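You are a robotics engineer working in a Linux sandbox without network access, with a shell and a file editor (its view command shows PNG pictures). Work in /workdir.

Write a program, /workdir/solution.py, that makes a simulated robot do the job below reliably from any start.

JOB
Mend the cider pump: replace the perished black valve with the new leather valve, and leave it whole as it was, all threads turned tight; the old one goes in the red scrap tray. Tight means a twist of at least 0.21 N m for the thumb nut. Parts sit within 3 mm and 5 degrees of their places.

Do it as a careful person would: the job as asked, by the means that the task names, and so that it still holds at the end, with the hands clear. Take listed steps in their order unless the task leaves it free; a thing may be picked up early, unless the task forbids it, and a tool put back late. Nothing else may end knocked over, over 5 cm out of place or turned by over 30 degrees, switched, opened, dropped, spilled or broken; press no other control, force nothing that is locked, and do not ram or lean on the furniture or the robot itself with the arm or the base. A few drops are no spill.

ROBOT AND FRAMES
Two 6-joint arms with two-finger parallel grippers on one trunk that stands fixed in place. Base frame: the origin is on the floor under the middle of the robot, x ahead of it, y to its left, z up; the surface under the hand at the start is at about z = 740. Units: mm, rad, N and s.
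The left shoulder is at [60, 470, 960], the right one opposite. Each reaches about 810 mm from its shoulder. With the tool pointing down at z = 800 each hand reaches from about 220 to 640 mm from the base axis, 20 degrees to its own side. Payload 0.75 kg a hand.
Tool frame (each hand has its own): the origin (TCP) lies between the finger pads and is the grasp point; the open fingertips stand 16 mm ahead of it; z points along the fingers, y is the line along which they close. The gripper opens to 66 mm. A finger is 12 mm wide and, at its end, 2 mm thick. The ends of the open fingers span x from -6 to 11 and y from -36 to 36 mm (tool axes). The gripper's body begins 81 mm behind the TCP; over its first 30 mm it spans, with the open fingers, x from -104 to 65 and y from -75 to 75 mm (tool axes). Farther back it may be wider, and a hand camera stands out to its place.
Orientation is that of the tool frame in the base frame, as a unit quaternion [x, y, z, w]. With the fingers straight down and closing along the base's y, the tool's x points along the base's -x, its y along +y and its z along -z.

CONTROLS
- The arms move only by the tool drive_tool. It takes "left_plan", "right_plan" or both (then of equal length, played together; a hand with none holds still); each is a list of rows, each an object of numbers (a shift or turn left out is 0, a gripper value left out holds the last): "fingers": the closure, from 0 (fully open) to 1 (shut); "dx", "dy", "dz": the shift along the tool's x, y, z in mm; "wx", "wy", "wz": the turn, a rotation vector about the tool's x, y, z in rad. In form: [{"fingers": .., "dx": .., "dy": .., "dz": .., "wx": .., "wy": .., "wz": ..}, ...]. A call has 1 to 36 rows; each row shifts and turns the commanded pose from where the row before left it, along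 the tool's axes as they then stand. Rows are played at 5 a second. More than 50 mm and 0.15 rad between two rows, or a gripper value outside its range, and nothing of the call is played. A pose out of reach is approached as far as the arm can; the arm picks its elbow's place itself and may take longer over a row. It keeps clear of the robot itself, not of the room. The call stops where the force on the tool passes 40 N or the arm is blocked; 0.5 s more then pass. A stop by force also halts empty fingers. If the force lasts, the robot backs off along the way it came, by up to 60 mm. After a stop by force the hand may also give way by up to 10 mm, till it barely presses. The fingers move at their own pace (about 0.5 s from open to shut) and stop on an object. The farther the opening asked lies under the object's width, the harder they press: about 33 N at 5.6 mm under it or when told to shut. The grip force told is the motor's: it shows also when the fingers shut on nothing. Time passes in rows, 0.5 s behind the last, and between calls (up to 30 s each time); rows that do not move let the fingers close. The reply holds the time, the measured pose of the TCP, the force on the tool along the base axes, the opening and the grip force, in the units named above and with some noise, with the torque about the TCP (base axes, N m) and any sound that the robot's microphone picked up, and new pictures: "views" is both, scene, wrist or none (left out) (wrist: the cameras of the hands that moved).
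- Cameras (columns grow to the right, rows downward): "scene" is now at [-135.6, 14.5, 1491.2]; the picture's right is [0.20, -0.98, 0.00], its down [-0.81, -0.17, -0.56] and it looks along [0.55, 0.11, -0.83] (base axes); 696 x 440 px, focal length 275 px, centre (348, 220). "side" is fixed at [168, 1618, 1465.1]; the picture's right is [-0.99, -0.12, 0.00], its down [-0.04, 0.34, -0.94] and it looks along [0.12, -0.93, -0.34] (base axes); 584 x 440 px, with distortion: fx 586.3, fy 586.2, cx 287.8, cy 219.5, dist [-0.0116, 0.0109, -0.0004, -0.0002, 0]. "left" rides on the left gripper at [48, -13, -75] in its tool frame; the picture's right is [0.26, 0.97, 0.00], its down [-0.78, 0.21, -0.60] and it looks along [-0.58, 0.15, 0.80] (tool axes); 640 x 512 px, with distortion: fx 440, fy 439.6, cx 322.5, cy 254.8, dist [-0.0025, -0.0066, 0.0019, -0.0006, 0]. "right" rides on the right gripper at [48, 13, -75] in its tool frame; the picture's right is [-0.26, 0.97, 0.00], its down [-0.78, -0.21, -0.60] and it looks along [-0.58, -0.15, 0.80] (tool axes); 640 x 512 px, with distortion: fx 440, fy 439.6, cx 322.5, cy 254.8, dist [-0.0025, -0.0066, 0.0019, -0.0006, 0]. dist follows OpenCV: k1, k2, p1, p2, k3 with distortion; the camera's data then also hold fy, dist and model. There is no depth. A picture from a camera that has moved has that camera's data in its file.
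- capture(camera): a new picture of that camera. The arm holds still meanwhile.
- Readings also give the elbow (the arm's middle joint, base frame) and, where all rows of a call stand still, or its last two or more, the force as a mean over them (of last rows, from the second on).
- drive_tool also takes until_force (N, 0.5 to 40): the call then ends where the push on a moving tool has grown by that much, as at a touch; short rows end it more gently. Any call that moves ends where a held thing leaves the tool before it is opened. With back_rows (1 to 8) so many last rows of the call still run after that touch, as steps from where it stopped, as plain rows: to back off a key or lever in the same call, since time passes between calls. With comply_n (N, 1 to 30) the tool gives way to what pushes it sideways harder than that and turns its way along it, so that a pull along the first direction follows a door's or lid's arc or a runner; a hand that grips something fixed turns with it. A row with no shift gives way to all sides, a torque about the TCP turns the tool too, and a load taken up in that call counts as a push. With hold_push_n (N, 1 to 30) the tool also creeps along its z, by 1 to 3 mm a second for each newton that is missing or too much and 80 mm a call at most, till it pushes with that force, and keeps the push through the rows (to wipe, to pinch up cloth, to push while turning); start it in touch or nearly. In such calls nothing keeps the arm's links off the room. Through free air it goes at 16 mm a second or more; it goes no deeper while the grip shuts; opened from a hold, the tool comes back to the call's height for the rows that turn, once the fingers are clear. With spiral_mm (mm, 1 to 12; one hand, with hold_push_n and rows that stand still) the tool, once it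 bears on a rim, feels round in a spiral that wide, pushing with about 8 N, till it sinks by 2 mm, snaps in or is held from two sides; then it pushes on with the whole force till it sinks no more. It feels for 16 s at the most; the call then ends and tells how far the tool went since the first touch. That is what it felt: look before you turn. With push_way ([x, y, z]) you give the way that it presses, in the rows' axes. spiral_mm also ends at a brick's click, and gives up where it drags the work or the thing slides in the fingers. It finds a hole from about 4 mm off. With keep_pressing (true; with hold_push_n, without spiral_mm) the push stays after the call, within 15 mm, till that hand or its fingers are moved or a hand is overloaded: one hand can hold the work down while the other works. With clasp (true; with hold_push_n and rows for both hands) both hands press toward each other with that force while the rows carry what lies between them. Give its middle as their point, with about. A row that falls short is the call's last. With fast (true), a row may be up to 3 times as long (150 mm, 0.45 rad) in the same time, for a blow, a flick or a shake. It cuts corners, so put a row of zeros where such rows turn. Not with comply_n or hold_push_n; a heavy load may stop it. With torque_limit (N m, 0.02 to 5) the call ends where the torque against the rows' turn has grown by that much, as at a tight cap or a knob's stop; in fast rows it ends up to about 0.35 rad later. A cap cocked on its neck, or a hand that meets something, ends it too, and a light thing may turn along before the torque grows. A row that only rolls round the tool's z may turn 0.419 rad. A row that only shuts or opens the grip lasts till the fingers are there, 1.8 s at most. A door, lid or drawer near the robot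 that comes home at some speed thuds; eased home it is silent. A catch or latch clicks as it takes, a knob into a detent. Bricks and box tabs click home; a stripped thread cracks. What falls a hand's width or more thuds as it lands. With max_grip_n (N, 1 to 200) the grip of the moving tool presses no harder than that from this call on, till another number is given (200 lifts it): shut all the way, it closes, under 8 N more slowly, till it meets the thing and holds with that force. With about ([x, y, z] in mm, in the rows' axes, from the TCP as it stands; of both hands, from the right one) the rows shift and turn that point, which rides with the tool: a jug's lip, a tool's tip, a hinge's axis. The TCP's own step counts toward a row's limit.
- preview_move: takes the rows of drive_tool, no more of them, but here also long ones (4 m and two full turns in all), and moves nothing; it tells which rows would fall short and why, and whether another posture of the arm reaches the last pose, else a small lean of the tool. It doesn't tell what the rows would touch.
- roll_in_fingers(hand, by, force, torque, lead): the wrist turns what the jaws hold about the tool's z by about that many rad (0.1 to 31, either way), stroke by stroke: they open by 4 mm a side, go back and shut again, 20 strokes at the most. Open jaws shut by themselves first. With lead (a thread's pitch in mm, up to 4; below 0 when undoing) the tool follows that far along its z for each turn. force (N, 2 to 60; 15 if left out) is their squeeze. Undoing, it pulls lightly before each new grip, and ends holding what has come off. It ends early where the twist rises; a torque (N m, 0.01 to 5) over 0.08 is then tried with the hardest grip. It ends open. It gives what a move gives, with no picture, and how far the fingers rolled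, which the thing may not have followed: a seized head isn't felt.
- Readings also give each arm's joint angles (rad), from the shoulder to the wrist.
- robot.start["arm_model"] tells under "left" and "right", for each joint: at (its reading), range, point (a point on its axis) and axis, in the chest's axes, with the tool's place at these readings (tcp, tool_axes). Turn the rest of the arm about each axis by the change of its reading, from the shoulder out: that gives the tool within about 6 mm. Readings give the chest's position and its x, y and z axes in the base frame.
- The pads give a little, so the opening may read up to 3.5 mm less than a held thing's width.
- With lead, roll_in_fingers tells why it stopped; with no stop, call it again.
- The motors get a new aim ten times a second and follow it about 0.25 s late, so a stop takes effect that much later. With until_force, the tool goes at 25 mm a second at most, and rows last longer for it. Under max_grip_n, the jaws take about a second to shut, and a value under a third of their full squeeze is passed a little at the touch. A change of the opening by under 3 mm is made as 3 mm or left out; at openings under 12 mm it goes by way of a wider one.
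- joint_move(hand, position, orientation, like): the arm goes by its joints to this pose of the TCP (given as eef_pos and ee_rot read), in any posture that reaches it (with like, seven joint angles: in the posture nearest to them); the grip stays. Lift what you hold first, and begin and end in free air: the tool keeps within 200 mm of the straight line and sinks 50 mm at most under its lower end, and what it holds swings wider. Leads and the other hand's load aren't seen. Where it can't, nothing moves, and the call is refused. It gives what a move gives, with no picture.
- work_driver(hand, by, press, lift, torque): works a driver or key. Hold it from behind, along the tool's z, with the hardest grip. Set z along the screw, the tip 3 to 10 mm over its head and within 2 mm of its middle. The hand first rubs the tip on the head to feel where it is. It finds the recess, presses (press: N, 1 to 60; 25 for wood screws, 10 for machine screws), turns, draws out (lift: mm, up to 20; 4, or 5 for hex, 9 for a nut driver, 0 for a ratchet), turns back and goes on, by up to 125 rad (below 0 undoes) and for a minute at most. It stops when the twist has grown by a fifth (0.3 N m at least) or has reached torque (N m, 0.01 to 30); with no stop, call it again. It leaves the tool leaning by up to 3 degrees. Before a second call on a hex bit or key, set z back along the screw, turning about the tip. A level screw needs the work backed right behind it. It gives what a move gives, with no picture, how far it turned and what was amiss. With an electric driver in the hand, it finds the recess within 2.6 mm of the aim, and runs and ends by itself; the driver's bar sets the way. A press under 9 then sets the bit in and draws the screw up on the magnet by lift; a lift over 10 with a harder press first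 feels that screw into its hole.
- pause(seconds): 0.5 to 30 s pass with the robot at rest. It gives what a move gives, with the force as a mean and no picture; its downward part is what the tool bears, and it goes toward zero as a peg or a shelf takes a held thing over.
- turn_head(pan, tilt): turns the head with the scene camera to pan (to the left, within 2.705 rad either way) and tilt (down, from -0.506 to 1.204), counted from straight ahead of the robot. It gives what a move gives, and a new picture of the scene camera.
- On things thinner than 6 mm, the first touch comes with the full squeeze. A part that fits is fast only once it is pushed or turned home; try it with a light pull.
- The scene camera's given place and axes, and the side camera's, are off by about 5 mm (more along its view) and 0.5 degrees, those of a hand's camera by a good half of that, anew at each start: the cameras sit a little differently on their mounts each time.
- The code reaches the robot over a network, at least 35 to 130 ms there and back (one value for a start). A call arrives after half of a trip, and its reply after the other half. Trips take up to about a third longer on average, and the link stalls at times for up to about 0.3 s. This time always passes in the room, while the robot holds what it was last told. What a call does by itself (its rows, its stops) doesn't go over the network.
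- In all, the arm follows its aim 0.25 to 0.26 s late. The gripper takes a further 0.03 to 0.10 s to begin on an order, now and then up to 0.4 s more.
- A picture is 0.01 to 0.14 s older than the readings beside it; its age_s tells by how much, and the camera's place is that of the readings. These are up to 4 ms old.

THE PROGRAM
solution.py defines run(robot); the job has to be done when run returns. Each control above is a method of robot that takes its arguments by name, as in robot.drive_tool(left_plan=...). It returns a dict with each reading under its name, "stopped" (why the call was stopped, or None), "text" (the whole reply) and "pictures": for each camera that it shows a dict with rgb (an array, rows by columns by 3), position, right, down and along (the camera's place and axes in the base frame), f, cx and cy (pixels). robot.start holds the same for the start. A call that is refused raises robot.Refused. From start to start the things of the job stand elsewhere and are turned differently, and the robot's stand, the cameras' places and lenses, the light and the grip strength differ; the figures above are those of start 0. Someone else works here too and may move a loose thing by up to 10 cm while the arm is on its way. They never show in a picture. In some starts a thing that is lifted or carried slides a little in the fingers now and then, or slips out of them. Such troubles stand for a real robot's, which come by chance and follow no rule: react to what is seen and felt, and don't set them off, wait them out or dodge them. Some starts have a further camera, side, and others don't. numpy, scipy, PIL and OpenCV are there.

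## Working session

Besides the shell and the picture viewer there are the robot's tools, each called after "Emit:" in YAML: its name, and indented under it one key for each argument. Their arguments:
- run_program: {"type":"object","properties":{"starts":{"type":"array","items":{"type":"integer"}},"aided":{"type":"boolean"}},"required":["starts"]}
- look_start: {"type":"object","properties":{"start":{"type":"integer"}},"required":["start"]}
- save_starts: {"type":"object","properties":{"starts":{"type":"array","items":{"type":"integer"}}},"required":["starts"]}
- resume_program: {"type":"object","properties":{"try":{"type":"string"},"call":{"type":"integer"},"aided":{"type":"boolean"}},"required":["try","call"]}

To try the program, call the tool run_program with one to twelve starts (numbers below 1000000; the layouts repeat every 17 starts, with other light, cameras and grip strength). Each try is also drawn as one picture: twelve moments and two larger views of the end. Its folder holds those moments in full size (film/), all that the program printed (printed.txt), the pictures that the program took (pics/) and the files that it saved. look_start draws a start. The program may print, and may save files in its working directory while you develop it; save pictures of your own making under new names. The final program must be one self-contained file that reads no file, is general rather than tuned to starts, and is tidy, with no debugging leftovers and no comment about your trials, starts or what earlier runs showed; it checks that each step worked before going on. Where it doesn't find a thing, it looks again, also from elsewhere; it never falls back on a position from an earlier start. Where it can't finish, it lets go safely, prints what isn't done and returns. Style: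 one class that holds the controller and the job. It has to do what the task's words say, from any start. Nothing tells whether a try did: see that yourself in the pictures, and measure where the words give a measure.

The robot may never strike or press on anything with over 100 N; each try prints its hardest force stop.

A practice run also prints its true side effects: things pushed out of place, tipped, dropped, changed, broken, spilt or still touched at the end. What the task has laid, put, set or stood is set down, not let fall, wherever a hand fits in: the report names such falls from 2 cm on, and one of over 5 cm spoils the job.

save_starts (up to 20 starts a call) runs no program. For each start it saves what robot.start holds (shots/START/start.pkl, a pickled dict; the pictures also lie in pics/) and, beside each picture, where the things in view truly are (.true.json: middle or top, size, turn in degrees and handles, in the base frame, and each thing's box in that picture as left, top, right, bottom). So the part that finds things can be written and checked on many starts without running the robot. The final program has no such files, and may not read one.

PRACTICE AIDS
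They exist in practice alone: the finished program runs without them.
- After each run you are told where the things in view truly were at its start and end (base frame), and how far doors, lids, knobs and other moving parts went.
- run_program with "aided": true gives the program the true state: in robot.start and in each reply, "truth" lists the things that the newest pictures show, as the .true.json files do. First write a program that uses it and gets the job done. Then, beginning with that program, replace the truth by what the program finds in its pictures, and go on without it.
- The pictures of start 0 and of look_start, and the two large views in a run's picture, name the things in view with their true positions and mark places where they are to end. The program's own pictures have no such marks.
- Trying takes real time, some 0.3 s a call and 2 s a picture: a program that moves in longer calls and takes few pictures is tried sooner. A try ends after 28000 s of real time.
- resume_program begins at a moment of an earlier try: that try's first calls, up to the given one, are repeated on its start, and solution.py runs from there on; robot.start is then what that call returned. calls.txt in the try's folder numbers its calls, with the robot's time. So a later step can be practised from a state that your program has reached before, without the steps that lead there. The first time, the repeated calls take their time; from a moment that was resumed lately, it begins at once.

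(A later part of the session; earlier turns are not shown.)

```bash
cd /workdir; cat src/o_plan.py; cat dev.py; cat mk.sh; cat rep.py
```

```text
    # ------------------------------------------------------------ finding room

    def outside(self, hand):
        """Points, in the tool's axes, all over the hand and what it holds."""
        back = inverse(self.tool(hand))
        return np.vstack([hand_skin(self.width(hand))] + [apply(back @ self.pose(name), PARTS[name].skin)
                                                          for name in self.group(hand)[1:]])

    def merit(self, hand, tools, points, scene):
        """From 1 down, how well the arm reaches all the poses and how much room it has there."""
        arm, worst, postures = self.arms[hand], 1.0, []
        for tool in tools:
            postures.append(self.joints_for(hand, tool))
            worst = min(worst, ease(arm, postures[-1]) / (0.3 if tool is tools[0] else 0.12))
            if worst < 0.2:
                return worst
        for tool, joints in zip(tools, postures):
            worst = min(worst, room(arm, joints, tool, points, scene))
            if worst < 0.2:
                break
        return worst

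    def merits(self, hand, name, tools):
        """The merit and the joints of each pose for gripping the part or letting go; the wrist stays off the back."""
        thing = PARTS[name]
        points, scene = hand_skin(thing.opening, tips=False), self.scene(self.group(name))
        weight = thing.weight + PARTS['head'].weight * (name == 'plunger')
        merits = [-1.0 if tool[0, 2] < -0.15 and tool[0, 3] - 230 * tool[0, 2] > 490 else
                  self.merit(hand, [tool, backed(tool, up=thing.lift), backed(tool, thing.standoff)], points, scene)
                  for tool in tools]
        postures = [self.joints_for(hand, tool) if merit > 0 else np.zeros(6) for tool, merit in zip(tools, merits)]
        if weight:
            merits = np.minimum(merits, [reserve(self.arms[hand], joints, weight) for joints in postures])
        return np.array(merits), np.array(postures)

    def stays_upright(self, name):
        return name in TALL and not self.fallen(name)

    def strain(self, name, first, last):
        """What it costs in merit to carry the part from one posture to another."""
        change = np.abs(last - first).max(-1)
        return 0.03 * change + (change > 1.9) * self.stays_upright(name)

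    def best_turn(self, name, parent, place, turns):
        """The turn of its place at which the held part is best set down, and the merit of that.

        A part that is not yet upright must lie so that the hand can take it again, leaning the other way."""
        hand, places = self.holder(name), [nudged(place, np.r_[0, 0, 0, UP * angle], place[:3, 3]) for angle in turns]
        tools = [self.goal(name, parent, option) for option in places]
        merits, postures = self.merits(hand, name, tools)
        if tilt_of(place) > 1.25:
            again = [aimed(heading(tool[:3, 1]) - np.pi / 2, 0.55 * np.sign(tool[2, 0])) for tool in tools]
            merits = np.minimum(merits, self.merits(hand, name, [frame(tools[0][:3, 3], axes) for axes in again])[0])
        merits = merits - self.strain(name, self.joints(hand), postures)
        return places[safest(merits)], merits.max()

    def passable(self, hand, path, ends, points, scene):
        """Whether the path keeps room enough, but for what it lacks close to its ends (pairs of place and room)."""
        arm, lean, steady = self.arms[hand], self.tool(hand)[2, :3], self.stays_upright(self.held(hand))
        if path is None or np.abs(np.diff(path, axis=0)).max(initial=0) > 0.4:
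            return False
        for joints in path[2::4] + path[::4] + path[1::2]:
            tool = self.tool_at(hand, joints)
            needed = min([1.8] + [slack - 0.3 + np.linalg.norm(tool[:3, 3] - place) / 45 for place, slack in ends])
            tilted = steady and np.linalg.norm(tool[2, :3] - lean) > 0.15
            if ease(arm, joints) < 0.02 or tilted or room(arm, joints, tool, points, scene) < needed:
                return False
        return True

    def route(self, hand, goal):
        """A clear way to the goal as joint paths: drawing back, crossing over, and coming in."""
        start, points = self.tool(hand), self.outside(hand)
        scene = self.scene(self.group(hand)) + self.partner(hand, 40)
        ends = [(tool[:3, 3], room(self.arms[hand], self.joints(hand), tool, points, scene)) for tool in (start, goal)]
        for detours in (SHORT_DETOURS, WIDE_DETOURS):
            ways = [[(start, [], 0)], [(goal, [], 0)]]
            for (found, end), (back, up, inward, aside, lean) in product(zip(ways, (start, goal)), detours[1:]):
                way = heading(self.arms[hand].shoulder - end[:3, 3])
                via, sideways = backed(end, back, up), level(way + np.pi / 2)
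                via = nudged(via, np.r_[level(way) * inward + sideways * aside, sideways * lean], via[:3, 3])
                leg = self.straight(hand, start, via) if end is start else self.straight(hand, via, goal)
                if self.passable(hand, leg, ends, points, scene):
                    found.append((via, leg, back + up + inward + abs(aside) + 200 * lean))
            pairs = sorted(product(*ways), key=lambda pair: pair[0][2] + pair[1][2])
            for ((first, leaving, _), (last, coming, _)), crossing in product(pairs, (self.straight, self.swing)):
                across = crossing(hand, first, last)
                if self.passable(hand, across, ends, points, scene):
                    return leaving, across, coming
        raise RuntimeError(f'I find no clear way for the {hand} hand')

    def travel(self, hand, goal):
        self.make_way(hand)
        self.follow(hand, goal)

    def make_way(self, hand):
        """Rests the other hand; but first this one, if it bars the way."""
        try:
            self.rest(PARTNER[hand])
        except RuntimeError:
            self.rest(hand)
            self.rest(PARTNER[hand])

    def follow(self, hand, goal):
        paces = (14, 22, 14) if self.held(hand) in TALL else (22, 38, 22)
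        for path, pace in zip(self.route(hand, goal), paces):
            if path and self.glide(hand, path, pace):
                raise LookupError('foot')

    def rest(self, hand):
        """Takes the hand out of the way, high up on its own side."""
        if not self.motors[hand].resting:
            self.follow(hand, frame((300, 380 * SIDES[hand], 1060), DOWN))
            self.motors[hand].resting = True

    def parking(self, name):
        """Free places on the table for the part, the handiest first; the head may overhang the nuts and the dish."""
        here, scene, places = self.pose(name)[:2, 3], self.scene(self.group(name)), []
        if self.fallen(name):
            here = np.array([310, 340 * np.sign(here[1])])
        sizes = [PARTS['head' if name == 'plunger' and other not in (*NUTS, 'dish') else name].radius
                 for other in self.things if other not in self.group(name)]
        for x, y in PARKING:
            spot = np.array([[x, y, TABLE + 3], [x, y, TABLE + 20]])
            free = min(distance(thing.solids, pose, spot).min() - size for (thing, pose), size in zip(scene, sizes))
            cost = np.linalg.norm(spot[0, :2] - here) + 3 * max(0, 70 - free) + 2 * max(0, 180 - abs(y))
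            if name in TALL:
                cost += sum(8 * max(0, 230 - np.linalg.norm(spot[0, :2] - self.pose(site)[:2, 3] + (60, 0)))
                            for site in ('foot', 'dish', 'tray')) + 5 * max(0, 240 - abs(y))
            elif name in NUTS:
                cost -= 1.5 * x
            if free > 25:
                places.append((cost, x, y))
        return [standing(x, y, TABLE) for _, x, y in sorted(places)]

    def grip_for(self, name, targets, hands, keep_yaw=False, leans=None):
        """The hand and hold that take the part from where it stands to the first target that serves."""
        source, best, tables = self.pose(name), Record(merit=0.45, hand=None), {}
        for target, lean, hand in product(targets, leans or PARTS[name].leans, hands):
            holds = [grasp(name, way, lean) for way in TURNS]
            if (hand, lean) not in tables:
                tables[hand, lean] = self.merits(hand, name, [source @ hold for hold in holds])
            here, first = tables[hand, lean]
            if here.max() <= best.merit:
                continue
            there, last = self.merits(hand, name, [target @ hold for hold in holds])
            merits = np.minimum(here[:, None], there) - self.strain(name, first[:, None], last)
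            merits = merits.diagonal() if keep_yaw else merits.max(1)
            if merits.max() > best.merit:
                best = Record(merit=merits.max() + 0.05, hand=hand, hold=holds[safest(merits)], target=target)
            if best.merit > 0.85:
                break
        return best if best.hand else None

    def grip_for_fallen(self, name):
        """The hand and hold across a fallen part's axis that leave the wrist most room to turn it up."""
        source, tilt = self.pose(name), tilt_of(self.pose(name))
        ways = TURNS if tilt > 3 else [heading(-source[2, :3])]
        for enough, (lean, side), hand in product((0.7, 0.35), FALLEN_LEANS, self.own_hands(name)):
            tools = [source @ grasp(name, way + np.pi * (side < 0), side * (tilt + lean), PARTS[name].waist)
                     for way in ways]
            low = apply(tools[0], FINGER_SKIN)[:, 2].min() - apply(source, PARTS[name].skin)[:, 2].min()
            tools = [backed(tool, max(6 - PARTS[name].pad[2], (3.5 - low) / np.cos(lean))) for tool in tools]
            merits = self.merits(hand, name, tools)[0]
            if merits.max() > enough:
                return Record(hand=hand, hold=inverse(source) @ tools[safest(merits)], merit=merits.max())
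        raise RuntimeError(f'I cannot get at the fallen {name}')

    def own_hands(self, name):
        """Both hands, the one on the part's side first."""
        aside = self.pose(name)[1, 3] - (self.pose('foot')[1, 3] if name in NUTS else 0)
        return sorted(SIDES, key=lambda hand: -SIDES[hand] * aside)

    def turning(self, name, hands, arcs):
        """The best strokes for a nut, by rolling an upright wrist or in true arcs about the rod; None if none."""
        seat, scene = self.pose('foot') @ SEATS[name], self.scene([name])
        points, best = hand_skin(PARTS[name].opening, tips=False), None
        longest = 1.1 if arcs else 1.3
        for lean, hand in product(STROKE_LEANS if arcs else STROKE_LEANS[:3], hands):
            bonus = -8 * lean - 0.15 * hands.index(hand)
            radial = heading(-apply(inverse(seat), self.arms[hand].shoulder))
            for slant in (0.0,) if arcs or not lean else (0.0, -0.35, 0.35, -0.7, 0.7):
                if best and best.score > longest + bonus - 0.01:
                    break
                base = grasp(name, radial + slant, lean)
                first, count = longest_run([
                    ease(self.arms[hand], self.joints_for(hand, backed(tool, PARTS[name].standoff, 7))) > 0.05
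                    and self.merit(hand, [tool, backed(tool, up=7)], points, scene) > 0.8
                    for tool in (seat @ turned(base, way, arcs) for way in TURNS)])
                span = min(0.1 * (count - 1), longest)
                if span > 0.55 and (not best or span + bonus > best.score):
                    best = Record(score=span + bonus, hand=hand, span=span, lean=lean, arcs=arcs,
                                  hold=turned(base, TURNS[first] + 0.05 * (count - 1), arcs))
        return best

    def strokes_for(self, name, rolls=True):
        hands = self.own_hands(name)
        strokes = rolls and self.turning(name, hands, False) or self.turning(name, hands, True)
        if strokes is None:
            raise RuntimeError(f'neither hand can turn the {name}')
        return strokes

import pickle,time,traceback
np.set_printoptions(suppress=True,linewidth=200,precision=1)
MAXREC=30
TRUE={'plunger':'pump plunger','foot':'cider pump foot','barrel':'copper barrel','head':'pump head','guard':'valve guard','old valve':'perished black valve','new valve':'new leather valve','tray':'red scrap tray'}
class Counted:
    def __init__(s,r,n=0): s.r=r;s.n=n;s.start=r.start;s.Refused=r.Refused;s.truth=None
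    def __getattr__(s,k):
        def call(**a):
            out=getattr(s.r,k)(**a);s.n+=1
            if k=='capture': s.truth=out.get('truth')
            for l in out['text'].split('\n'):
                if 'sound' in l.lower() or 'hear' in l.lower(): print('  #%d SOUND'%s.n,l[:150])
            if out.get('stopped'): print('  #%d STOP'%s.n,out['stopped'][:130])
            return out
        return call
class Dev(PumpMender):
    STATE=('motors','belief','doubt','mounts','things','arms','handled')
    def __init__(s,robot):
        s.log=[];s.calls=[];s.marks={};s.first=0
        s.nrec=0;s.handled=set()
        if RESUME and robot.start['time']>5:
            L=pickle.load(open('/workdir/runs/%s/log.pkl'%RESUME[0],'rb'));n,st=L['marks'][RESUME[1]]
            s.robot=Counted(robot,n);s.now=st.pop('now');s.__dict__.update(pickle.loads(st['p']));s.first=RESUME[1];s.slots=st['slots'];s.marks={k:v for k,v in L['marks'].items() if k<RESUME[1]}
            assert abs(robot.start['time']-s.now['time'])<3,'not the resumed moment'
            if s.things.pop('knob',0):
                for n in ('plunger','head'): s.things[n]=Record(parent='foot',place=SEATS[n].copy())
            for m in s.motors.values():
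                if not hasattr(m,'pivot'): m.pivot=np.array([280.,0,1090]);m.lag=LAG_MEAN;m.doubt=np.diag(LAG_SPREAD**2)
        else: super().__init__(Counted(robot))
    def p(s,*a): print('  #%d t%.0f'%(s.robot.n,s.now['time']),*a)
    def drive(s,h,rows,**o):
        r=super().drive(h,rows,**o);m=s.motors[h]
        if r=='the arm did not follow': s.p('NOFOLLOW',s.now['text'][:900])
        s.calls.append(dict(n=s.robot.n,h=h,aim=m.aim.copy(),q=s.joints(h),lag=m.lag.copy(),pivot=m.pivot,F=np.array(s.now[h+'_contact_force']),M=np.array(s.now[h+'_wrist_torque']),w=s.width(h),stop=r,tool=s.tool(h),rows=len(rows),fing='fingers' in rows[0] or 'dx' not in rows[0],held=s.group(h)[1:2]))
        return r
    def view(s,h):
        v=super().view(h);v.i=len(s.log)
        s.log.append(dict(h=h,tag='#%d'%s.robot.n,jpg=cv2.imencode('.jpg',v.rgb,[1,95])[1],pose=v.pose,focal=v.focal,centre=v.centre,mount=s.mounts[h],width=s.width(h),tool=s.tool(h),truth=s.robot.truth,world={n:s.pose(n) for n in s.things},hiding=v.hiding,parents={n:t.parent for n,t in s.things.items()},fits=[]))
        return v
    def match(s,view,name,guesses,spread,reach):
        global fit
        old=fit;got=[]
        def spy(*a): got.append(old(*a));return got[-1]
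        fit=spy
        try: r=super().match(view,name,guesses,spread,reach)
        finally: fit=old
        if got:
            b=r or max(got,key=lambda f:f.quality+f.colour/2)
            s.log[view.i]['fits'].append((name,s.shape(name)[1],b.pose,view.pose,r is not None,b.quality,b.colour,b.count))
            s.p('v%d %s %s q%.2f c%.2f n%d'%(view.i,name,'ok' if r else 'BAD',b.quality,b.colour,b.count),'d',b.pose[:3,3]-guesses[0][:3,3] if len(guesses)==1 else b.pose[:3,3],'tilt %.1f'%np.degrees(np.arccos(min(1,b.pose[2,2]))),s.err(name,b.pose) if name!='foot' else '')
        return r
    def discover(s,v,n,area=BENCH):
        r=super().discover(v,n,area);s.p('discover',n,int(np.ptp(area[0])),r,'tilt %.2f'%tilt_of(s.pose(n)));return r
    def release(s,n,p,pl): s.p('release',n,'tilt %.2f'%tilt_of(pl));super().release(n,p,pl)
    def err(s,name,pose):
        T=[o for o in s.robot.truth or [] if 'centre' in o and o['name']==TRUE.get(name,'thumb nut')]
        if not T: return ''
        o=min(T,key=lambda o:np.linalg.norm(pose[:2,3]-o['centre'][:2]));c=apply(pose,(0,-17.5*(name=='head'),o['size'][2]/2-(name=='head')))
        F=[o for o in s.robot.truth if 'centre' in o and o['name']==TRUE['foot']]
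        off=np.r_[s.pose('foot')[:2,3]-F[0]['centre'][:2],0] if F else 0
        return 'err %s true %s yaw %.0f tilt %.0f'%(c-o['centre']-off,o['centre'],o['yaw'],o['tilt'])
    def slide(s,name,goal,end,stride=5.):
        h,point=s.holder(name),s.point(name);n=s.robot.n;r=super().slide(name,goal,end,stride);s.p('slide to %.0f x%d: %.1f aside'%(end,s.robot.n-n,r),np.degrees(gap(s.tool(h),goal,point)[3:]),gap(s.tool(h),goal,point)[:2],'F',s.now[h+'_contact_force']);return r
    def settle(s,h,goal,within,point=(0,0,0),tries=8):
        n=s.robot.n;super().settle(h,goal,within,point,tries);g=gap(s.tool(h),goal,point);s.p('settle x%d'%(s.robot.n-n),g[:3],np.degrees(g[3:]))
    def clamp(s,h,n):
        try: super().clamp(h,n)
        finally: s.p('clamp',h,n,s.width(h),s.now[h+'_gripper_force'])
    def comes_away(s,h):
        z=s.tool(h)[2,3];r=super().comes_away(h);s.p('pull',r,'%.1f'%(s.tool(h)[2,3]-z),s.width(h));return r
    def wring(s,n,k): c=s.robot.n;r=super().wring(n,k);s.p('wring %.2f x%d'%(r,s.robot.n-c),s.width(k.hand));return r
    def recover(s,n):
        s.p('RECOVER',n,[l.strip()[-30:] for l in traceback.format_exception(s.why)[-3:-1] for l in l.split('\n')[:1]] if s.why else '');s.nrec+=1
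        if s.nrec>MAXREC: raise RuntimeError('dev limit')
        super().recover(n)
    why=None
    def rise(s,h,n): r=super().rise(h,n);s.p('rise %.1f'%r);return r
    def pass_gate(s,n,p,g): s.p('gate',n,g);super().pass_gate(n,p,g)
    def turning(s,n,hands,arcs):
        b=super().turning(n,hands,arcs)
        if b: s.p('turning',arcs,b.hand,'span %.1f lean %.2f'%(b.span,b.lean))
        return b
    def take(s,n,g): s.p('take',n,g.hand,'lean %.2f merit %.2f to'%(np.arccos(min(1,-g.hold[2,2])),g.merit),g.target[:3,3] if hasattr(g,'target') else 'FALLEN %.2f way %.2f'%(tilt_of(s.pose(n)),heading(s.pose(n)[:3,2])));super().take(n,g)
    def follow(s,h,g):
        t=s.now['time'];super().follow(h,g);s.p('went',h,g[:3,3],'off',s.tool(h)[:3,3]-g[:3,3],'%.0fs'%(s.now['time']-t))
    def steps(s): return super().steps()[s.first:LAST]
    def persist(s,step,*a):
        k=s.first;s.first+=1;s.p('=== STEP',k,a[0])
        s.marks[k]=(s.robot.n,dict(p=pickle.dumps({n:getattr(s,n) for n in s.STATE}),slots=s.slots,now={n:v for n,v in s.now.items() if n!='pictures'}))
        def spy(*a):
            try: return step(*a)
            except LookupError as e: s.why=e;raise
        super().persist(spy,*a)
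def run(robot):
    import sys,os,io,contextlib
    d=Dev(robot);buf=io.StringIO()
    try:
        with contextlib.redirect_stdout(buf):
            try: d.mend()
            except Exception: print(traceback.format_exc())
    finally:
        t=buf.getvalue();open('dev.txt','w').write(t);pickle.dump(dict(log=d.log,marks=d.marks,calls=d.calls,arms=d.arms),open('log.pkl','wb'))
        print('t%.0f'%d.now['time'],' | '.join([l.strip()[:110] for l in t.split('\n') if any(k in l for k in ('RECOVER','NOFOLLOW','Stopped','SOUND','Error','could not'))][:8]),'| steps done:',t.count('Done:'))
#!/bin/sh
# mk.sh: final program; mk.sh dev [LAST [RUN STEP]]: with the logging subclass, stopping before step LAST, resuming at STEP of RUN
cd /workdir
if [ "$1" = dev ]; then
 cat src/[a-y]_*.py dev.py > solution.py
 echo "LAST=${2:-None}" >> solution.py
 if [ -n "$3" ]; then echo "RESUME=('$3',$4)" >> solution.py; grep "STEP $4 " runs/$3/dev.txt; else echo "RESUME=None" >> solution.py; fi
else cat src/[a-z]_*.py > solution.py; fi
python3 -m py_compile solution.py
def rep(f,a,b):
    f='/workdir/src/'+[n for n in __import__('os').listdir('/workdir/src') if n.startswith(f+'_')][0] if len(f)==1 else f
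    s=open(f).read();assert a in s,(f,a);open(f,'w').write(s.replace(a,b))
```

```bash
cd /workdir; cat src/c_parts.py src/d_view.py; cat mock.py
```

```text
# ---------------------------------------------------------------- the parts, each about its own bottom middle
# In the foot's axes x runs along the line of the two tie rods and the spout points along -y.

OTHER, WOOD, STEEL, GREEN, COPPER, BRASS, LEATHER, RED, RUBBER = range(9)
BOARD_TOP, ROD_X, ROD_TOP, THREAD_TOP, THREAD_PITCH = 26.2, 58.0, 163.0, 162.35, 1.25

FOOT = [block(WOOD, 219, 149.3, 0.4, BOARD_TOP), block(GREEN, 138, 28, 26, 38, rims=''),
        round_solid(GREEN, 39.9, 26, 38, rims='l'), round_solid(GREEN, 39.9, 38, 42.8, top=35.5, rims=''),
        round_solid(GREEN, 35.9, 42.8, 51.6, bore=28.9, rims='lhH'), pipe(BRASS, 6.8, (0, 30, 35), (0, 72, 35))]
HEAD = [round_solid(GREEN, 28.9, 0, 9.8), round_solid(GREEN, 16.9, 9.8, 23, rims='h'),
        pipe(BRASS, 5.5, (0, -15, 16.6), (0, -45.5, 18.2)), pipe(BRASS, 5.5, (0, -45.5, 18.2), (0, -57.2, 9.6)),
        pipe(BRASS, 5.5, (0, -57.2, 9.6), (0, -60.4, -1.5))]
GUARD = [round_solid(STEEL, 21.9, 0, 4.2, bore=17.4, rims='lhLH'), round_solid(STEEL, 22, 20, 27)]
TRAY = [block(RED, 126.6, 126.6, 0, 4, rims='')]
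for sign in (-1, 1):
    FOOT += [pipe(GREEN, 6.2, (-69, sign * 14, 31.9), (69, sign * 14, 31.9)),
             pipe(GREEN, 6.2, (sign * 69, -14, 31.9), (sign * 69, 14, 31.9)),
             round_solid(STEEL, 6.85, 38, 43.8, sign * ROD_X),
             round_solid(STEEL, 3.85, 43.8, ROD_TOP, sign * ROD_X, rims='')]
    GUARD += [block(STEEL, 4, 10, 4, 20, x=sign * 19.5, rims='s'), block(STEEL, 10, 4, 4, 20, y=sign * 19.5, rims='s')]
    HEAD += [round_solid(GREEN, 11.8, 0, 9.8, sign * ROD_X), block(GREEN, 24, 17.7, 0, 9.6, sign * 38.3)]
    TRAY += [block(RED, 0.6, 110, 0, 25, x=sign * 64.3, rims='lh'),
             block(RED, 110, 0.6, 0, 25, y=sign * 64.3, rims='lh')]
BARREL = [round_solid(COPPER, 27.8, 0, 100, bore=24.3, rims='lhH')]
PLUNGER = [round_solid(OTHER, 19.8, 0, 13, top=23.3, rims='l'), round_solid(OTHER, 23.3, 13, 20.5, rims='h'),
           round_solid(STEEL, 5.8, 20.5, 113, rims=''), round_solid(WOOD, 11.9, 113, 125, rims='l'),
           round_solid(WOOD, 11.9, 125, 131, top=18, rims=''), round_solid(WOOD, 18, 131, 145, rims=''),
           round_solid(WOOD, 18, 145, 149, top=15.5, rims=''), round_solid(WOOD, 15.5, 149, 151.5, top=5, rims='')]
NUT = [round_solid(BRASS, 9, 0, 6.4, bore=4, rims='lL'), round_solid(BRASS, 14, 6.4, 17.7, bore=4, rims='lhH')]
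NEW_VALVE = [round_solid(LEATHER, 27, 0, 3.6), round_solid(BRASS, 12.6, 3.6, 17.7)]
OLD_VALVE = [round_solid(RUBBER, 27, 0, 3.6), round_solid(RUBBER, 12.6, 3.6, 17.7, rims='h')]
DISH = [round_solid(OTHER, 76, 0, 12, bore=48)]
ROBOT = [block(OTHER, 600, 1400, 700, 832, x=-110)] + [round_solid(OTHER, 70, 832, 1050, 60, y) for y in (-470, 470)]


def part(solids, quality=0.5, colour=0.4, yaws=(0.0,), leeway=0.2, weight=0.0, rests=(), **grip):
    """A part counts as seen from that quality and colour of fit on, is sought at those yaws, and set within a leeway.

    It is gripped with the pad point (tool axes) on its axis at height, from jaws opened to opening, which then
    read within widths. The tool has one of the leans, comes in from the standoff, and frees the part by a lift.
    On the way to its seat it passes gates: heights at which it starts, is through and stops, and the part to follow.
    After a fall it may lie at one of the tilts in rests, and is then gripped at the height of its waist."""
    points = skin(solids, 9.0)
    return Record(solids=solids, skin=points, radius=np.hypot(*points.T[:2]).max(), top=points[:, 2].max(),
                  quality=quality, colour=colour, yaws=yaws, leeway=leeway, weight=weight, rests=rests, **grip)


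NUT_GRIP = dict(pad=(0, 0, 8), height=12, opening=38, widths=(22, 30), leans=(0, 0.2, 0.4, 0.55), lift=20,
                standoff=32, rests=(0.91, np.pi / 2, np.pi), waist=12)
VALVE_GRIP = dict(pad=(2, 0, 12), height=13, opening=40, widths=(18, 27), leans=(0.6, 0.75, 0.9, 0.3, 0), lift=32,
                  standoff=50, gates=[(15, 7, 1, 'foot')], rests=(np.pi,), waist=2)
NUTS, VALVES, TALL = ('first nut', 'second nut'), ('old valve', 'new valve'), ('barrel', 'plunger')
ALL_ROUND, QUARTERS = np.arange(24) * np.pi / 12, np.array([0, 1, -1, 2]) * np.pi / 2
PARTS = {
    'foot': part(FOOT, colour=0.3, yaws=np.arange(-12, 0) * np.pi / 12),
    'tray': part(TRAY, quality=0.55, yaws=np.arange(6) * np.pi / 12),
    'head': part(HEAD, colour=0.0, yaws=ALL_ROUND, weight=2.8), 'dish': part(DISH),
    'plunger': part(PLUNGER, colour=0.0, yaws=ALL_ROUND, leeway=0.013, weight=3.0, pad=(0, 0, 5), height=138,
                    opening=56, widths=(30, 40), leans=(1.0, 0.75, 1.25), lift=100, standoff=45,
                    gates=[(68, 7, -2, 'foot')], rests=(0.72,), waist=138),
    'barrel': part(BARREL, quality=0.62, colour=0.55, weight=5.2, pad=(2, 0, 5), height=85, opening=66,
                   widths=(50, 58), leans=(0.9, 0.65, 1.15), lift=42, standoff=55,
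                   gates=[(32, 23, 14, 'guard'), (11, 3.5, -2, 'foot')], rests=(np.pi / 2,), waist=50),
    'guard': part(GUARD, quality=0.6, yaws=np.arange(4) * np.pi / 8, leeway=0.04, pad=(2, 0, 6), height=23.5,
                  opening=58, widths=(39, 48), leans=(0.6, 0.75, 0.9), lift=30, standoff=50,
                  gates=[(18, 8, 1, 'foot')], rests=(np.pi / 2, np.pi), waist=18),
    'old valve': part(OLD_VALVE, quality=0.55, **VALVE_GRIP),
    'new valve': part(NEW_VALVE, quality=0.6, colour=0.25, **VALVE_GRIP),
    **{name: part(NUT, quality=0.55, colour=0.15, **NUT_GRIP) for name in NUTS}}

# Where each part belongs, in the foot's axes.
SEATS = {'old valve': frame((0, 0, 42)), 'new valve': frame((0, 0, 42)), 'guard': frame((0, 0, 46)),
         'barrel': frame((0, 0, 46)), 'plunger': frame((0, 0, 73)), 'head': frame((0, 0, 146)),
         NUTS[0]: frame((-ROD_X, 0, 156)), NUTS[1]: frame((ROD_X, 0, 156))}
HEAD_ON_PISTON = frame((0, 0, 26))
TRAY_FLOOR = frame((0, 0, 4))
# The poses in which a part looks the same as it stands.
ALIKE = {'guard': [standing(0, 0, 0, angle) for angle in QUARTERS],
         'barrel': [np.eye(4), frame(UP * 100, turn((np.pi, 0, 0)))]}


def grasp(name, way, lean, height=None):
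    """The tool's pose, in the part's axes, that grips it from that heading and with that lean."""
    axes = aimed(way, lean)
    return frame(UP * (height or PARTS[name].height) - axes @ PARTS[name].pad, axes)


def lying(name, tilt, way=0.0):
    """The pose of a part that lies over the origin, its top tilted toward the heading way."""
    axes = turn(UP * way) @ turn((0, tilt, 0))
    return frame((*(axes[:2, 2] * -PARTS[name].top / 2), -np.min(PARTS[name].skin @ axes[2])), axes)


def resting_poses(name, tilt, count):
    """The poses in which a part may rest at a tilt, at so many headings; a tilted head rests on its spout."""
    yaws = (0.77, 1.57, 2.37) if tilt and name == 'plunger' else PARTS[name].yaws
    return [lying(name, tilt, way) @ standing(0, 0, 0, yaw)
            for way in np.arange(count if 0 < tilt < 3 else 1) * 2 * np.pi / count for yaw in yaws]

# ---------------------------------------------------------------- pictures

def make_view(picture, pose):
    """An undistorted picture whose camera stands at the pose (axes: right, down, along)."""
    focal = np.array([picture['f'], picture.get('fy', picture['f'])], float)
    centre = np.array([picture['cx'], picture['cy']], float)
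    rgb = np.ascontiguousarray(picture['rgb'][..., :3])
    if picture.get('dist') is not None:
        lens = np.array([[focal[0], 0, centre[0]], [0, focal[1], centre[1]], [0, 0, 1]])
        rgb = cv2.undistort(rgb, lens, np.array(picture['dist'], float))
    tone = cv2.GaussianBlur(16 * np.sqrt(rgb.astype(np.float32)), (0, 0), 0.7)
    free = np.zeros(rgb.shape[:2], bool)
    free[5:-5, 5:-5] = True
    return Record(rgb=rgb, tone=tone, focal=focal, centre=centre, pose=pose, free=free, clues=None)


def camera_pose(picture):
    axes = np.column_stack([picture['right'], picture['down'], picture['along']])
    return frame(picture['position'], Rotation.from_matrix(axes).as_matrix())


def project(view, points):
    seen = apply(inverse(view.pose), points)
    return seen[..., :2] / np.maximum(seen[..., 2:], 1.0) * view.focal + view.centre


def rays_of(view, pixels):
    flat = (np.asarray(pixels, float) - view.centre) / view.focal
    return np.concatenate([flat, np.ones(flat.shape[:-1] + (1,))], -1) @ view.pose[:3, :3].T


def on_level(view, pixels, z):
    rays, eye = rays_of(view, pixels), view.pose[:3, 3]
    return eye + rays * (z - eye[2]) / np.minimum(rays[..., 2:], -1e-3)


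def pick(image, pixels):
    column = np.clip(np.rint(pixels[..., 0]).astype(int), 0, image.shape[1] - 1)
    row = np.clip(np.rint(pixels[..., 1]).astype(int), 0, image.shape[0] - 1)
    return image[row, column]


def image_normals(view, points, tangents):
    pixels = project(view, points)
    along = unit(project(view, points + 0.1 * tangents) - pixels)
    return pixels, np.column_stack([along[:, 1], -along[:, 0]])


def profiles(image, pixels, normals, offsets):
    """The picture's values along each normal, averaged a little across it."""
    total = 0
    for side in (-1.5, 0.0, 1.5):
        at = (pixels + side * normals[:, ::-1] * (1, -1))[:, None] + offsets[None, :, None] * normals[:, None]
        at = at.astype(np.float32)
        total = total + cv2.remap(image, at[..., 0], at[..., 1], cv2.INTER_LINEAR,
                                  borderMode=cv2.BORDER_REPLICATE)
    return total / 3


def best_peak(strength, score, offsets):
    """For each row the offset, between samples, of the peak of strength with the best score."""
    peak = (strength[:, 1:-1] >= strength[:, 2:]) & (strength[:, 1:-1] > strength[:, :-2])
    score = score[:, 1:-1] * peak
    rows, at = np.arange(len(score)), score.argmax(1) + 1
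    a, b, c = strength[rows, at - 1], strength[rows, at], strength[rows, at + 1]
    shift = np.clip(0.5 * (a - c) / (a - 2 * b + c - 1e-6), -1, 1) * (offsets[1] - offsets[0])
    return offsets[at] + shift, b * (score.max(1) > 0)


# ---------------------------------------------------------------- the fingers, as the hand camera sees them

FINGER_BACK, FINGER_TIP_BACK = (-26.15, 6.65, -50.0), (-2.07, -0.07, 16.34)
FINGER_TIP_FRONT, FINGER_FRONT = (8.14, 0.02, 16.52), (17.05, 22.3, -30.0)
FINGER_TIP_OUTER = (8.14, 1.38, 16.06)
FINGER_ROOT = [(22, 7, -42), (22, 60, -42), (-26, 7, -50), (-26, 60, -50), (20, 7, -64), (20, 60, -64)]


def finger_points(points, width, side):
    return (np.array(points, float) + (0, width / 2, 0)) * (1, side, 1)


def calibrate(picture, mount, width):
    """The hand camera's pose in the tool frame, from the straight edges of the open fingers."""
    points, tangents = [], []
    for side in (-1, 1):
        corner = FINGER_TIP_OUTER if side * mount[1, 3] > 0 else FINGER_TIP_FRONT
        for ends, span in (((FINGER_BACK, FINGER_TIP_BACK), (0.1, 0.95, 30)),
                           ((FINGER_TIP_BACK, FINGER_TIP_FRONT), (0.2, 0.8, 12)),
                           ((corner, FINGER_FRONT), (0.06, 0.7, 25))):
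            a, b = finger_points(ends, width, side)
            points.append(a + np.linspace(*span)[:, None] * (b - a))
            tangents.append(np.tile(unit(b - a) * side, (span[2], 1)))
    points, tangents = np.vstack(points), np.vstack(tangents)
    view = make_view(picture, mount)
    bright = cv2.GaussianBlur(view.rgb.astype(np.float32), (0, 0), 0.8).max(2)
    spread = np.array([3, 3, 3, 0.004, 0.004, 0.004])
    step = np.zeros(6)
    for reach in (45, 30, 20, 12, 6, 3):
        view.pose = nudged(mount, step, mount[:3, 3])
        pixels, normals = image_normals(view, points, tangents)
        offsets = np.arange(-reach - 4, reach + 4.1, 0.5)
        values = profiles(bright, pixels, normals, offsets)
        rise = values[:, 8:-4] - values[:, 4:-8]
        shift, strength = best_peak(rise, rise * (values[:, :-12] < 70), offsets[6:-6])
        good = (strength > 15) & pick(view.free, pixels)
        found = pixels + shift[:, None] * normals

        def misfit(trial):
            view.pose = nudged(mount, trial, mount[:3, 3])
            return np.r_[((project(view, points) - found) * normals).sum(1)[good], trial / spread]

        step = least_squares(misfit, step, loss='cauchy', f_scale=max(1, reach / 5), x_scale=spread).x
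    return nudged(mount, step, mount[:3, 3]), np.sum(np.abs(misfit(step)[:-6]) < 1.2) / len(points)


def mask_fingers(view, mount, width):
    """Marks the fingers' share of a hand camera's picture as not free."""
    tool_view = Record(pose=mount, focal=view.focal, centre=view.centre)
    mask = np.zeros(view.free.shape, np.uint8)
    blade = [FINGER_BACK, FINGER_TIP_BACK, FINGER_TIP_FRONT, FINGER_TIP_OUTER, FINGER_FRONT, (-29, 7.4, -58),
             (20, 29, -45), (18, 7, -58)]
    for side in (-1, 1):
        for piece in (blade, FINGER_ROOT):
            corners = project(tool_view, finger_points(piece, width, side))
            cv2.fillConvexPoly(mask, cv2.convexHull(np.rint(corners).astype(np.int32)), 1)
    view.free &= cv2.dilate(mask, np.ones((9, 9), np.uint8)) == 0


# ---------------------------------------------------------------- fitting a part's outline to a picture

def visible_outline(view, solids, pose, others, pixel_spacing):
    eye = view.pose[:3, 3]
    middle = apply(pose, middle_of(solids))
    spacing = pixel_spacing * np.linalg.norm(middle - eye) / view.focal[0]
    points, tangents = outline(solids, apply(inverse(pose), eye), spacing)
    keep = pick(view.free, project(view, apply(pose, points)))
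    points, tangents = points[keep], tangents[keep]
    rays = apply(pose, points) - eye
    depth, _ = cast([(solids, pose)] + list(others), eye, rays)
    keep = (1 - depth) * np.linalg.norm(rays, axis=1) < 0.8
    return points[keep], tangents[keep]


def firmness(aside, up, tilt, yaw):
    """The weight of a guess from which a pose may stray by so much."""
    return np.diag(np.array([aside, aside, up, tilt, tilt, yaw]) ** -2.0)


def spin_lock(pose):
    """The weight that keeps a round part from turning about its own axis."""
    axis = np.r_[0, 0, 0, pose[:3, 2]]
    return 1e6 * np.outer(axis, axis)


def refine(view, solids, pose, guess, prior, others, reaches):
    """Draws the outline onto the picture's edges; prior is the weight of the guess."""
    middle = middle_of(solids)
    result = Record(pose=pose, quality=0.0, count=0, weight=prior)
    for reach in reaches:
        points, tangents = visible_outline(view, solids, pose, others, 5.0)
        if len(points) < 15:
            return Record(pose=pose, quality=0.0, count=0, weight=result.weight)
        pixels, normals = image_normals(view, apply(pose, points), tangents @ pose[:3, :3].T)
        offsets = np.arange(-reach - 1.5, reach + 1.6, 0.5)
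        values = profiles(view.tone, pixels, normals, offsets)
        rise = np.linalg.norm(values[:, 2:] - values[:, :-2], axis=2)
        offsets = offsets[1:-1]
        shift, strength = best_peak(rise, np.minimum(rise, 25) * np.exp(-(offsets / reach) ** 2), offsets)
        found, trust = pixels + shift[:, None] * normals, np.clip((strength - 3) / 9, 0, 1)
        for _ in range(3):
            spots, pivot = apply(pose, points), apply(pose, middle)
            here = project(view, spots)
            error = ((found - here) * normals).sum(1)
            slope = np.column_stack([((project(view, spots + 0.01 * axis) - here) * normals).sum(1) / 0.01
                                     for axis in np.eye(3)])
            slope = np.hstack([slope, np.cross(spots - pivot, slope)])
            share = 0.25 * trust / (1 + (error / max(0.8, reach / 3)) ** 2)
            weight = slope.T @ (slope * share[:, None]) + prior
            pull = slope.T @ (share * error) - prior @ gap(guess, pose, middle)
            pose = nudged(pose, np.linalg.solve(weight, pull), pivot)
        near = np.abs(error) < np.maximum(1.5, 0.55 * view.focal[0] / apply(inverse(view.pose), spots)[:, 2])
        result = Record(pose=pose, quality=float(np.mean(trust * near)), count=len(points), weight=weight)
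    return result


# For each stuff that has a colour of its own: log(green / red), log(blue / green), and how far each may stray.
HUES = {GREEN: (0.25, -0.18, 0.22, 0.2), COPPER: (-0.65, -0.42, 0.25, 0.2), BRASS: (-0.34, -0.66, 0.25, 0.22),
        LEATHER: (-0.3, -0.45, 0.14, 0.1), RED: (-0.9, -0.11, 0.4, 0.2)}
EDGE_WAYS = 8


def clues(view):
    """Maps from 0 to 1 of the edges in each of their ways, followed by one for the colour of each stuff."""
    if view.clues is None:
        soft = cv2.GaussianBlur(view.tone, (0, 0), 1.8)
        across, down = cv2.Sobel(soft, -1, 1, 0) / 40, cv2.Sobel(soft, -1, 0, 1) / 40
        edges = np.stack([np.minimum(np.linalg.norm(across * np.cos(way) + down * np.sin(way), axis=2), 1)
                          for way in np.arange(EDGE_WAYS) * np.pi / EDGE_WAYS], -1)
        edges = np.maximum(edges - 0.6 * np.roll(edges, EDGE_WAYS // 2, -1), 0)
        rgb = (soft / 16) ** 2 + 6
        u, v = np.log(rgb[..., 1] / rgb[..., 0]), np.log(rgb[..., 2] / rgb[..., 1])
        colours = np.zeros(u.shape + (RUBBER + 1,), np.float32)
        for stuff, (u0, v0, du, dv) in HUES.items():
            colours[..., stuff] = np.clip(2 - 2 * np.hypot((u - u0) / du, (v - v0) / dv), 0, 1)
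        colours[..., RUBBER] = np.clip((110 - rgb.max(2)) / 40, 0, 1)
        view.clues = np.where(view.free[..., None], np.dstack([edges, colours]), 0.1).astype(np.float32)
    return view.clues


def probes(view, solids, pose, others):
    """The points at which a part should show edges and colours, with the clue and the share of each."""
    eye = view.pose[:3, 3]
    points, tangents = visible_outline(view, solids, pose, others, 7.0)
    _, normals = image_normals(view, apply(pose, points), tangents @ pose[:3, :3].T)
    ways = np.rint(np.arctan2(normals[:, 1], normals[:, 0]) * EDGE_WAYS / np.pi).astype(int) % EDGE_WAYS
    corners = project(view, apply(pose, skin(solids, 40)))
    low, high = np.maximum(corners.min(0), 0), np.minimum(corners.max(0), view.rgb.shape[1::-1])
    pixels = np.stack(np.meshgrid(*np.linspace(low, high, 24).T), -1).reshape(-1, 2)
    rays = rays_of(view, pixels[pick(view.free, pixels)])
    depth, stuff = cast([(solids, pose)], eye, rays)
    keep = (depth < cast(others, eye, rays)[0]) & np.isin(stuff, [*HUES, RUBBER])
    shares = np.r_[np.full(len(ways), 1 / max(len(ways), 1)), np.full(keep.sum(), 0.6 / max(keep.sum(), 1))]
    return (np.vstack([apply(pose, points), eye + rays[keep] * depth[keep, None]]),
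            np.r_[ways, EDGE_WAYS + stuff[keep]], shares)


def agreement(view, pixels, layers, shares):
    maps = clues(view)
    columns = np.clip(np.rint(pixels[..., 0]).astype(int), 0, maps.shape[1] - 1)
    rows = np.clip(np.rint(pixels[..., 1]).astype(int), 0, maps.shape[0] - 1)
    return maps[rows, columns, layers] @ shares


def scan(view, solids, poses, area, floor):
    """The places in an area at which a part in one of the poses best explains the picture, best first.

    floor gives the height on which the part would rest at each of some points."""
    clues(view)
    whole = Record(**{**vars(view), 'free': np.ones((1, 1), bool)})
    size = np.ptp(skin(solids, 40)[:, 0])
    pitch, found = 50 + size / 2, []
    for x, y in product(*[np.arange(low, high, pitch) + min(pitch, high - low) / 2 for low, high in area]):
        depth = apply(inverse(view.pose), (x, y, TABLE))[2]
        beside = np.abs(project(view, (x, y, TABLE)) - view.centre) - view.centre
        if not 60 < depth < 750 or beside.max() * depth / view.focal[0] > pitch / 2:
            continue
        steps = np.linspace(-pitch / 2, pitch / 2, min(41, int(pitch / max(size / 30, depth / 180)) + 2))
        shifts = np.stack(np.meshgrid(steps, steps, [0.0]), -1).reshape(-1, 1, 3)
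        heights = floor(shifts[:, 0] + (x, y, 0))
        for z, pose in product(set(heights), poses):
            pose, level_shifts = standing(x, y, z) @ pose, shifts[heights == z]
            points, layers, shares = probes(whole, solids, pose, ())
            score = agreement(view, project(view, points + level_shifts), layers, shares)
            found.append((score.max(), frame(level_shifts[score.argmax(), 0]) @ pose))
    return [pose for _, pose in sorted(found, key=lambda item: -item[0])]


def likely_shifts(view, solids, pose, others, reach, count):
    """The shifts in the picture, up to reach pixels, at which the part meets most clues."""
    points, layers, shares = probes(view, solids, pose, others)
    if len(points) < 10:
        return []
    pixels, steps = project(view, points), np.arange(-(reach // 3), reach // 3 + 1) * 3.0
    shifts = np.stack(np.meshgrid(steps, steps), -1)
    score = agreement(view, pixels + shifts[:, :, None], layers, shares)
    peaks = np.argwhere(score >= cv2.dilate(score, np.ones((5, 5), np.uint8)))
    return [shifts[row, column] for row, column in peaks[np.argsort(-score[tuple(peaks.T)])[:count]]]


def fit(view, solids, guess, prior, others=(), reach=0, tries=3):
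    """The pose of a part near the guess, searched up to reach pixels away, and how well it fits."""
    starts = [guess]
    middle = apply(guess, middle_of(solids))
    depth = apply(inverse(view.pose), middle)[2]
    for shift in likely_shifts(view, solids, guess, others, reach, tries) if reach else []:
        starts.append(frame(view.pose[:3, :2] @ (shift * depth / view.focal)) @ guess)
    rough = [refine(view, solids, start, guess, prior, others, (10, 8, 6, 4)) for start in starts]
    most = max(1, max(result.count for result in rough))
    strays = [gap(guess, result.pose, middle_of(solids)) for result in rough]
    best = rough[np.argmax([result.quality * np.sqrt(result.count / most) * np.exp(-stray @ prior @ stray / 50)
                            for result, stray in zip(rough, strays)])]
    best = refine(view, solids, best.pose, guess, prior, others, (5, 4, 3, 2.5))
    while best.count > 400 and best.quality < 0.75:  # a large outline may have stuck with only a part of it in place
        again = refine(view, solids, best.pose, guess, prior, others, (20, 14, 10, 8, 6, 4, 3, 2.5))
        if again.quality < best.quality + 0.02:
            break
        best = again
    best.rise = gap(guess, best.pose, middle_of(solids))[2]
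    points, layers, _ = probes(view, solids, best.pose, others)
    coloured = layers >= EDGE_WAYS
    best.colour = agreement(view, project(view, points), layers, coloured / coloured.sum()) if coloured.any() else 1.0
    return best

import pickle,json,glob,sys,time
exec(''.join(open(f).read() for f in sorted(glob.glob('/workdir/src/[a-y]_*.py'))))
np.set_printoptions(suppress=True,linewidth=200,precision=2)
def truth(i):
    S=pickle.load(open(f'/workdir/shots/{i%17}/start.pkl','rb'));T={}
    for f in glob.glob(f'/workdir/shots/{i%17}/pics/*.true.json'):
        for o in json.load(open(f))['things']:
            if 'centre' in o: T[o['name']]=o
    def P(n,z,d): o=T.get(n,d);return standing(o['centre'][0],o['centre'][1],z,np.radians(o['yaw']))
    W={'foot':P('cider pump foot',740,0),'new valve':P('new leather valve',744,dict(centre=(450,380),yaw=0)),'tray':P('red scrap tray',740,dict(centre=(520,-300),yaw=0))}
    if i>=17:
        r=np.random.default_rng(i)
        while 1:
            f=(r.uniform(310,465),r.uniform(-100,120));v=(r.uniform(400,505),r.uniform(200,490));t=(r.uniform(430,590),r.uniform(-380,-100))
            if np.hypot(*np.subtract(f,v))>215 and np.hypot(*np.subtract(f,t))>215: break
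        W={'foot':standing(*f,740,r.uniform(-2.3,-.75)),'new valve':standing(*v,744),'tray':standing(*t,740,r.uniform(-.3,.3))}
    return S,W
class Fake:
    class Refused(Exception): pass
    def __init__(s,S): s.start=S;s.now=dict(S);s.now['stopped']=None;s.t=0;s.cmd={};s.q={};s.grip=24
    def drive_tool(s,**k):
        h='left' if 'left_plan' in k else 'right';rows=k[h+'_plan'];assert 1<=len(rows)<=36;s.t+=.65+.2*len(rows);arm=s.m.arms[h]
        if h not in s.cmd: s.cmd[h]=s.m.read(h);s.q[h]=s.m.joints(h)
        for r in rows:
            d=[r.get(a,0) for a in ('dx','dy','dz','wx','wy','wz')];s.cmd[h]=s.cmd[h]@frame(d[:3],turn(d[3:]))
            a=solve(arm,s.cmd[h]);assert a is not None and a[2]>.2,'short %s'%a
            sag,play=lag_terms(arm,s.q[h],s.m.motors[h].pivot,s.m.load(h));a=a-sag@LAG_MEAN;play=play@LAG_MEAN;s.q[h]=np.clip(s.q[h],a-play,a+play)
            if 'fingers' in r: s.now[h+'_width']=max(66*(1-r['fingers']),s.grip if r['fingers']==1 else 0);s.t+=.3
        T=forward(arm,s.q[h])[0];s.now[h+'_eef_pos']=T[:3,3];s.now[h+'_ee_rot']=Rotation.from_matrix(T[:3,:3]).as_quat();s.now[h+'_joint angles']=np.insert(s.q[h],2,0)
        return dict(s.now)
class M(PumpMender):
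    def __init__(s,i):
        S,s.W=truth(i);r=Fake(S);r.m=s;super().__init__(r);s.out=[];s.views=0
    def calibrate_cameras(s):
        for h in SIDES: s.mounts[h]=inverse(s.read(h))@camera_pose(s.now['pictures'][h])
    def view(s,h): s.views+=1;return Record(pose=s.tool(h)@s.mounts[h],focal=np.array([440,440.]),centre=np.array([320,256.]))
    def discover(s,v,n,*a):
        s.W.setdefault(n,s.pose(n));p=project(v,s.W[n][:3,3])
        if not(40<p[0]<600 and 30<p[1]<400): return False
        s.note(n,'table',s.W[n]);return True
    def sight(s,h,n): s.views+=1
    def match(s,v,n,g,p,r): return Record(pose=g[0],weight=p)
    def vantages(s,h,n):
        r=super().vantages(h,n);s.out.append('eye'+'+'.join('%.1f/%.1f'%(wrap(heading(t[:3,1])-1.57),np.arccos(min(1,-t[2,2]))) for t in r));return r
    def clamp(s,h,n): s.robot.grip=np.mean(PARTS[n].widths);super().clamp(h,n)
    def slide(s,n,g,end,stride=5):
        r=super().slide(n,g,max(0,end),stride)
        if abs(r-max(0,end))>2: s.out.append('slide!%.0f/%.0f'%(r,end))
        return r
    def comes_away(s,h): return s.holder(NUTS[0]) is None and s.holder(NUTS[1]) is None
    def twist(s,n,k,a,**o): s.robot.grip=26;super().twist(n,k,a,**o);return bool(o) and s.things[n].place[2,3]<=156
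    def wring(s,n,k): super().wring(n,k);return .45
    def strokes_for(s,n,rolls=True):
        b=super().strokes_for(n,rolls)
        if len(s.out)<2 or not rolls: s.out.append('%s%s %.1f/%.2f'%('arc' if b.arcs else 'rol',b.hand[0],b.span,b.lean))
        return b
    def take(s,n,g):
        s.out.append('%s:%s%.1f m%.1f'%(n[:3],g.hand[0],np.arccos(min(1,-g.hold[2,2])),g.merit))
        super().take(n,g)
    def release(s,n,p,pl):
        if p=='table': s.out.append('>(%d,%d)'%tuple(pl[:2,3]))
        super().release(n,p,pl)
    def close_in(s,n):
        t=s.robot.t;r=super().close_in(n)
        if abs(project(s.view(r),s.pose(n)[:3,3])-(320,256)).max()>170: s.out.append('NOGAZE '+n)
        return r
    def recover(s,n): s.out.append('RECOVER %s'%n);super().recover(n)
    def route(s,h,g):
        try: return super().route(h,g)
        except RuntimeError:
            pts,sc=s.outside(h),s.scene(s.group(h))
            print('NOWAY',h,[(T[:3,3],s.joints_for(h,T),round(room(s.arms[h],s.joints(h),T,pts,sc),1)) for T in (s.tool(h),g)],s.group(h));raise
    def travel(s,h,g):
        if V: print('travel',h,g[:3,3],'way %.2f lean %.2f'%(heading(g[:3,1])-1.57,np.arccos(-g[2,2])),s.joints_for(h,g),flush=True)
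        super().travel(h,g)
V=0
if __name__=='__main__':
    import traceback
    V='v' in sys.argv
    for i in [int(a) for a in sys.argv[1:] if a!='v']:
        m=M(i);t=time.time()
        try:
            for st in m.steps(): m.persist(*st[1:])
            m.let_go();r='OK'
        except Exception as e:
            r='FAIL %s: %r'%(st[0],e)
            if V or not isinstance(e,RuntimeError): traceback.print_exc()
        print(i,m.W['foot'][:2,3].round(),round(np.degrees(heading(m.W['foot'][:3,0]))),r,'sim %.0f cpu %.0f views %d'%(m.robot.t,time.time()-t,m.views),' '.join(m.out),flush=True)
```

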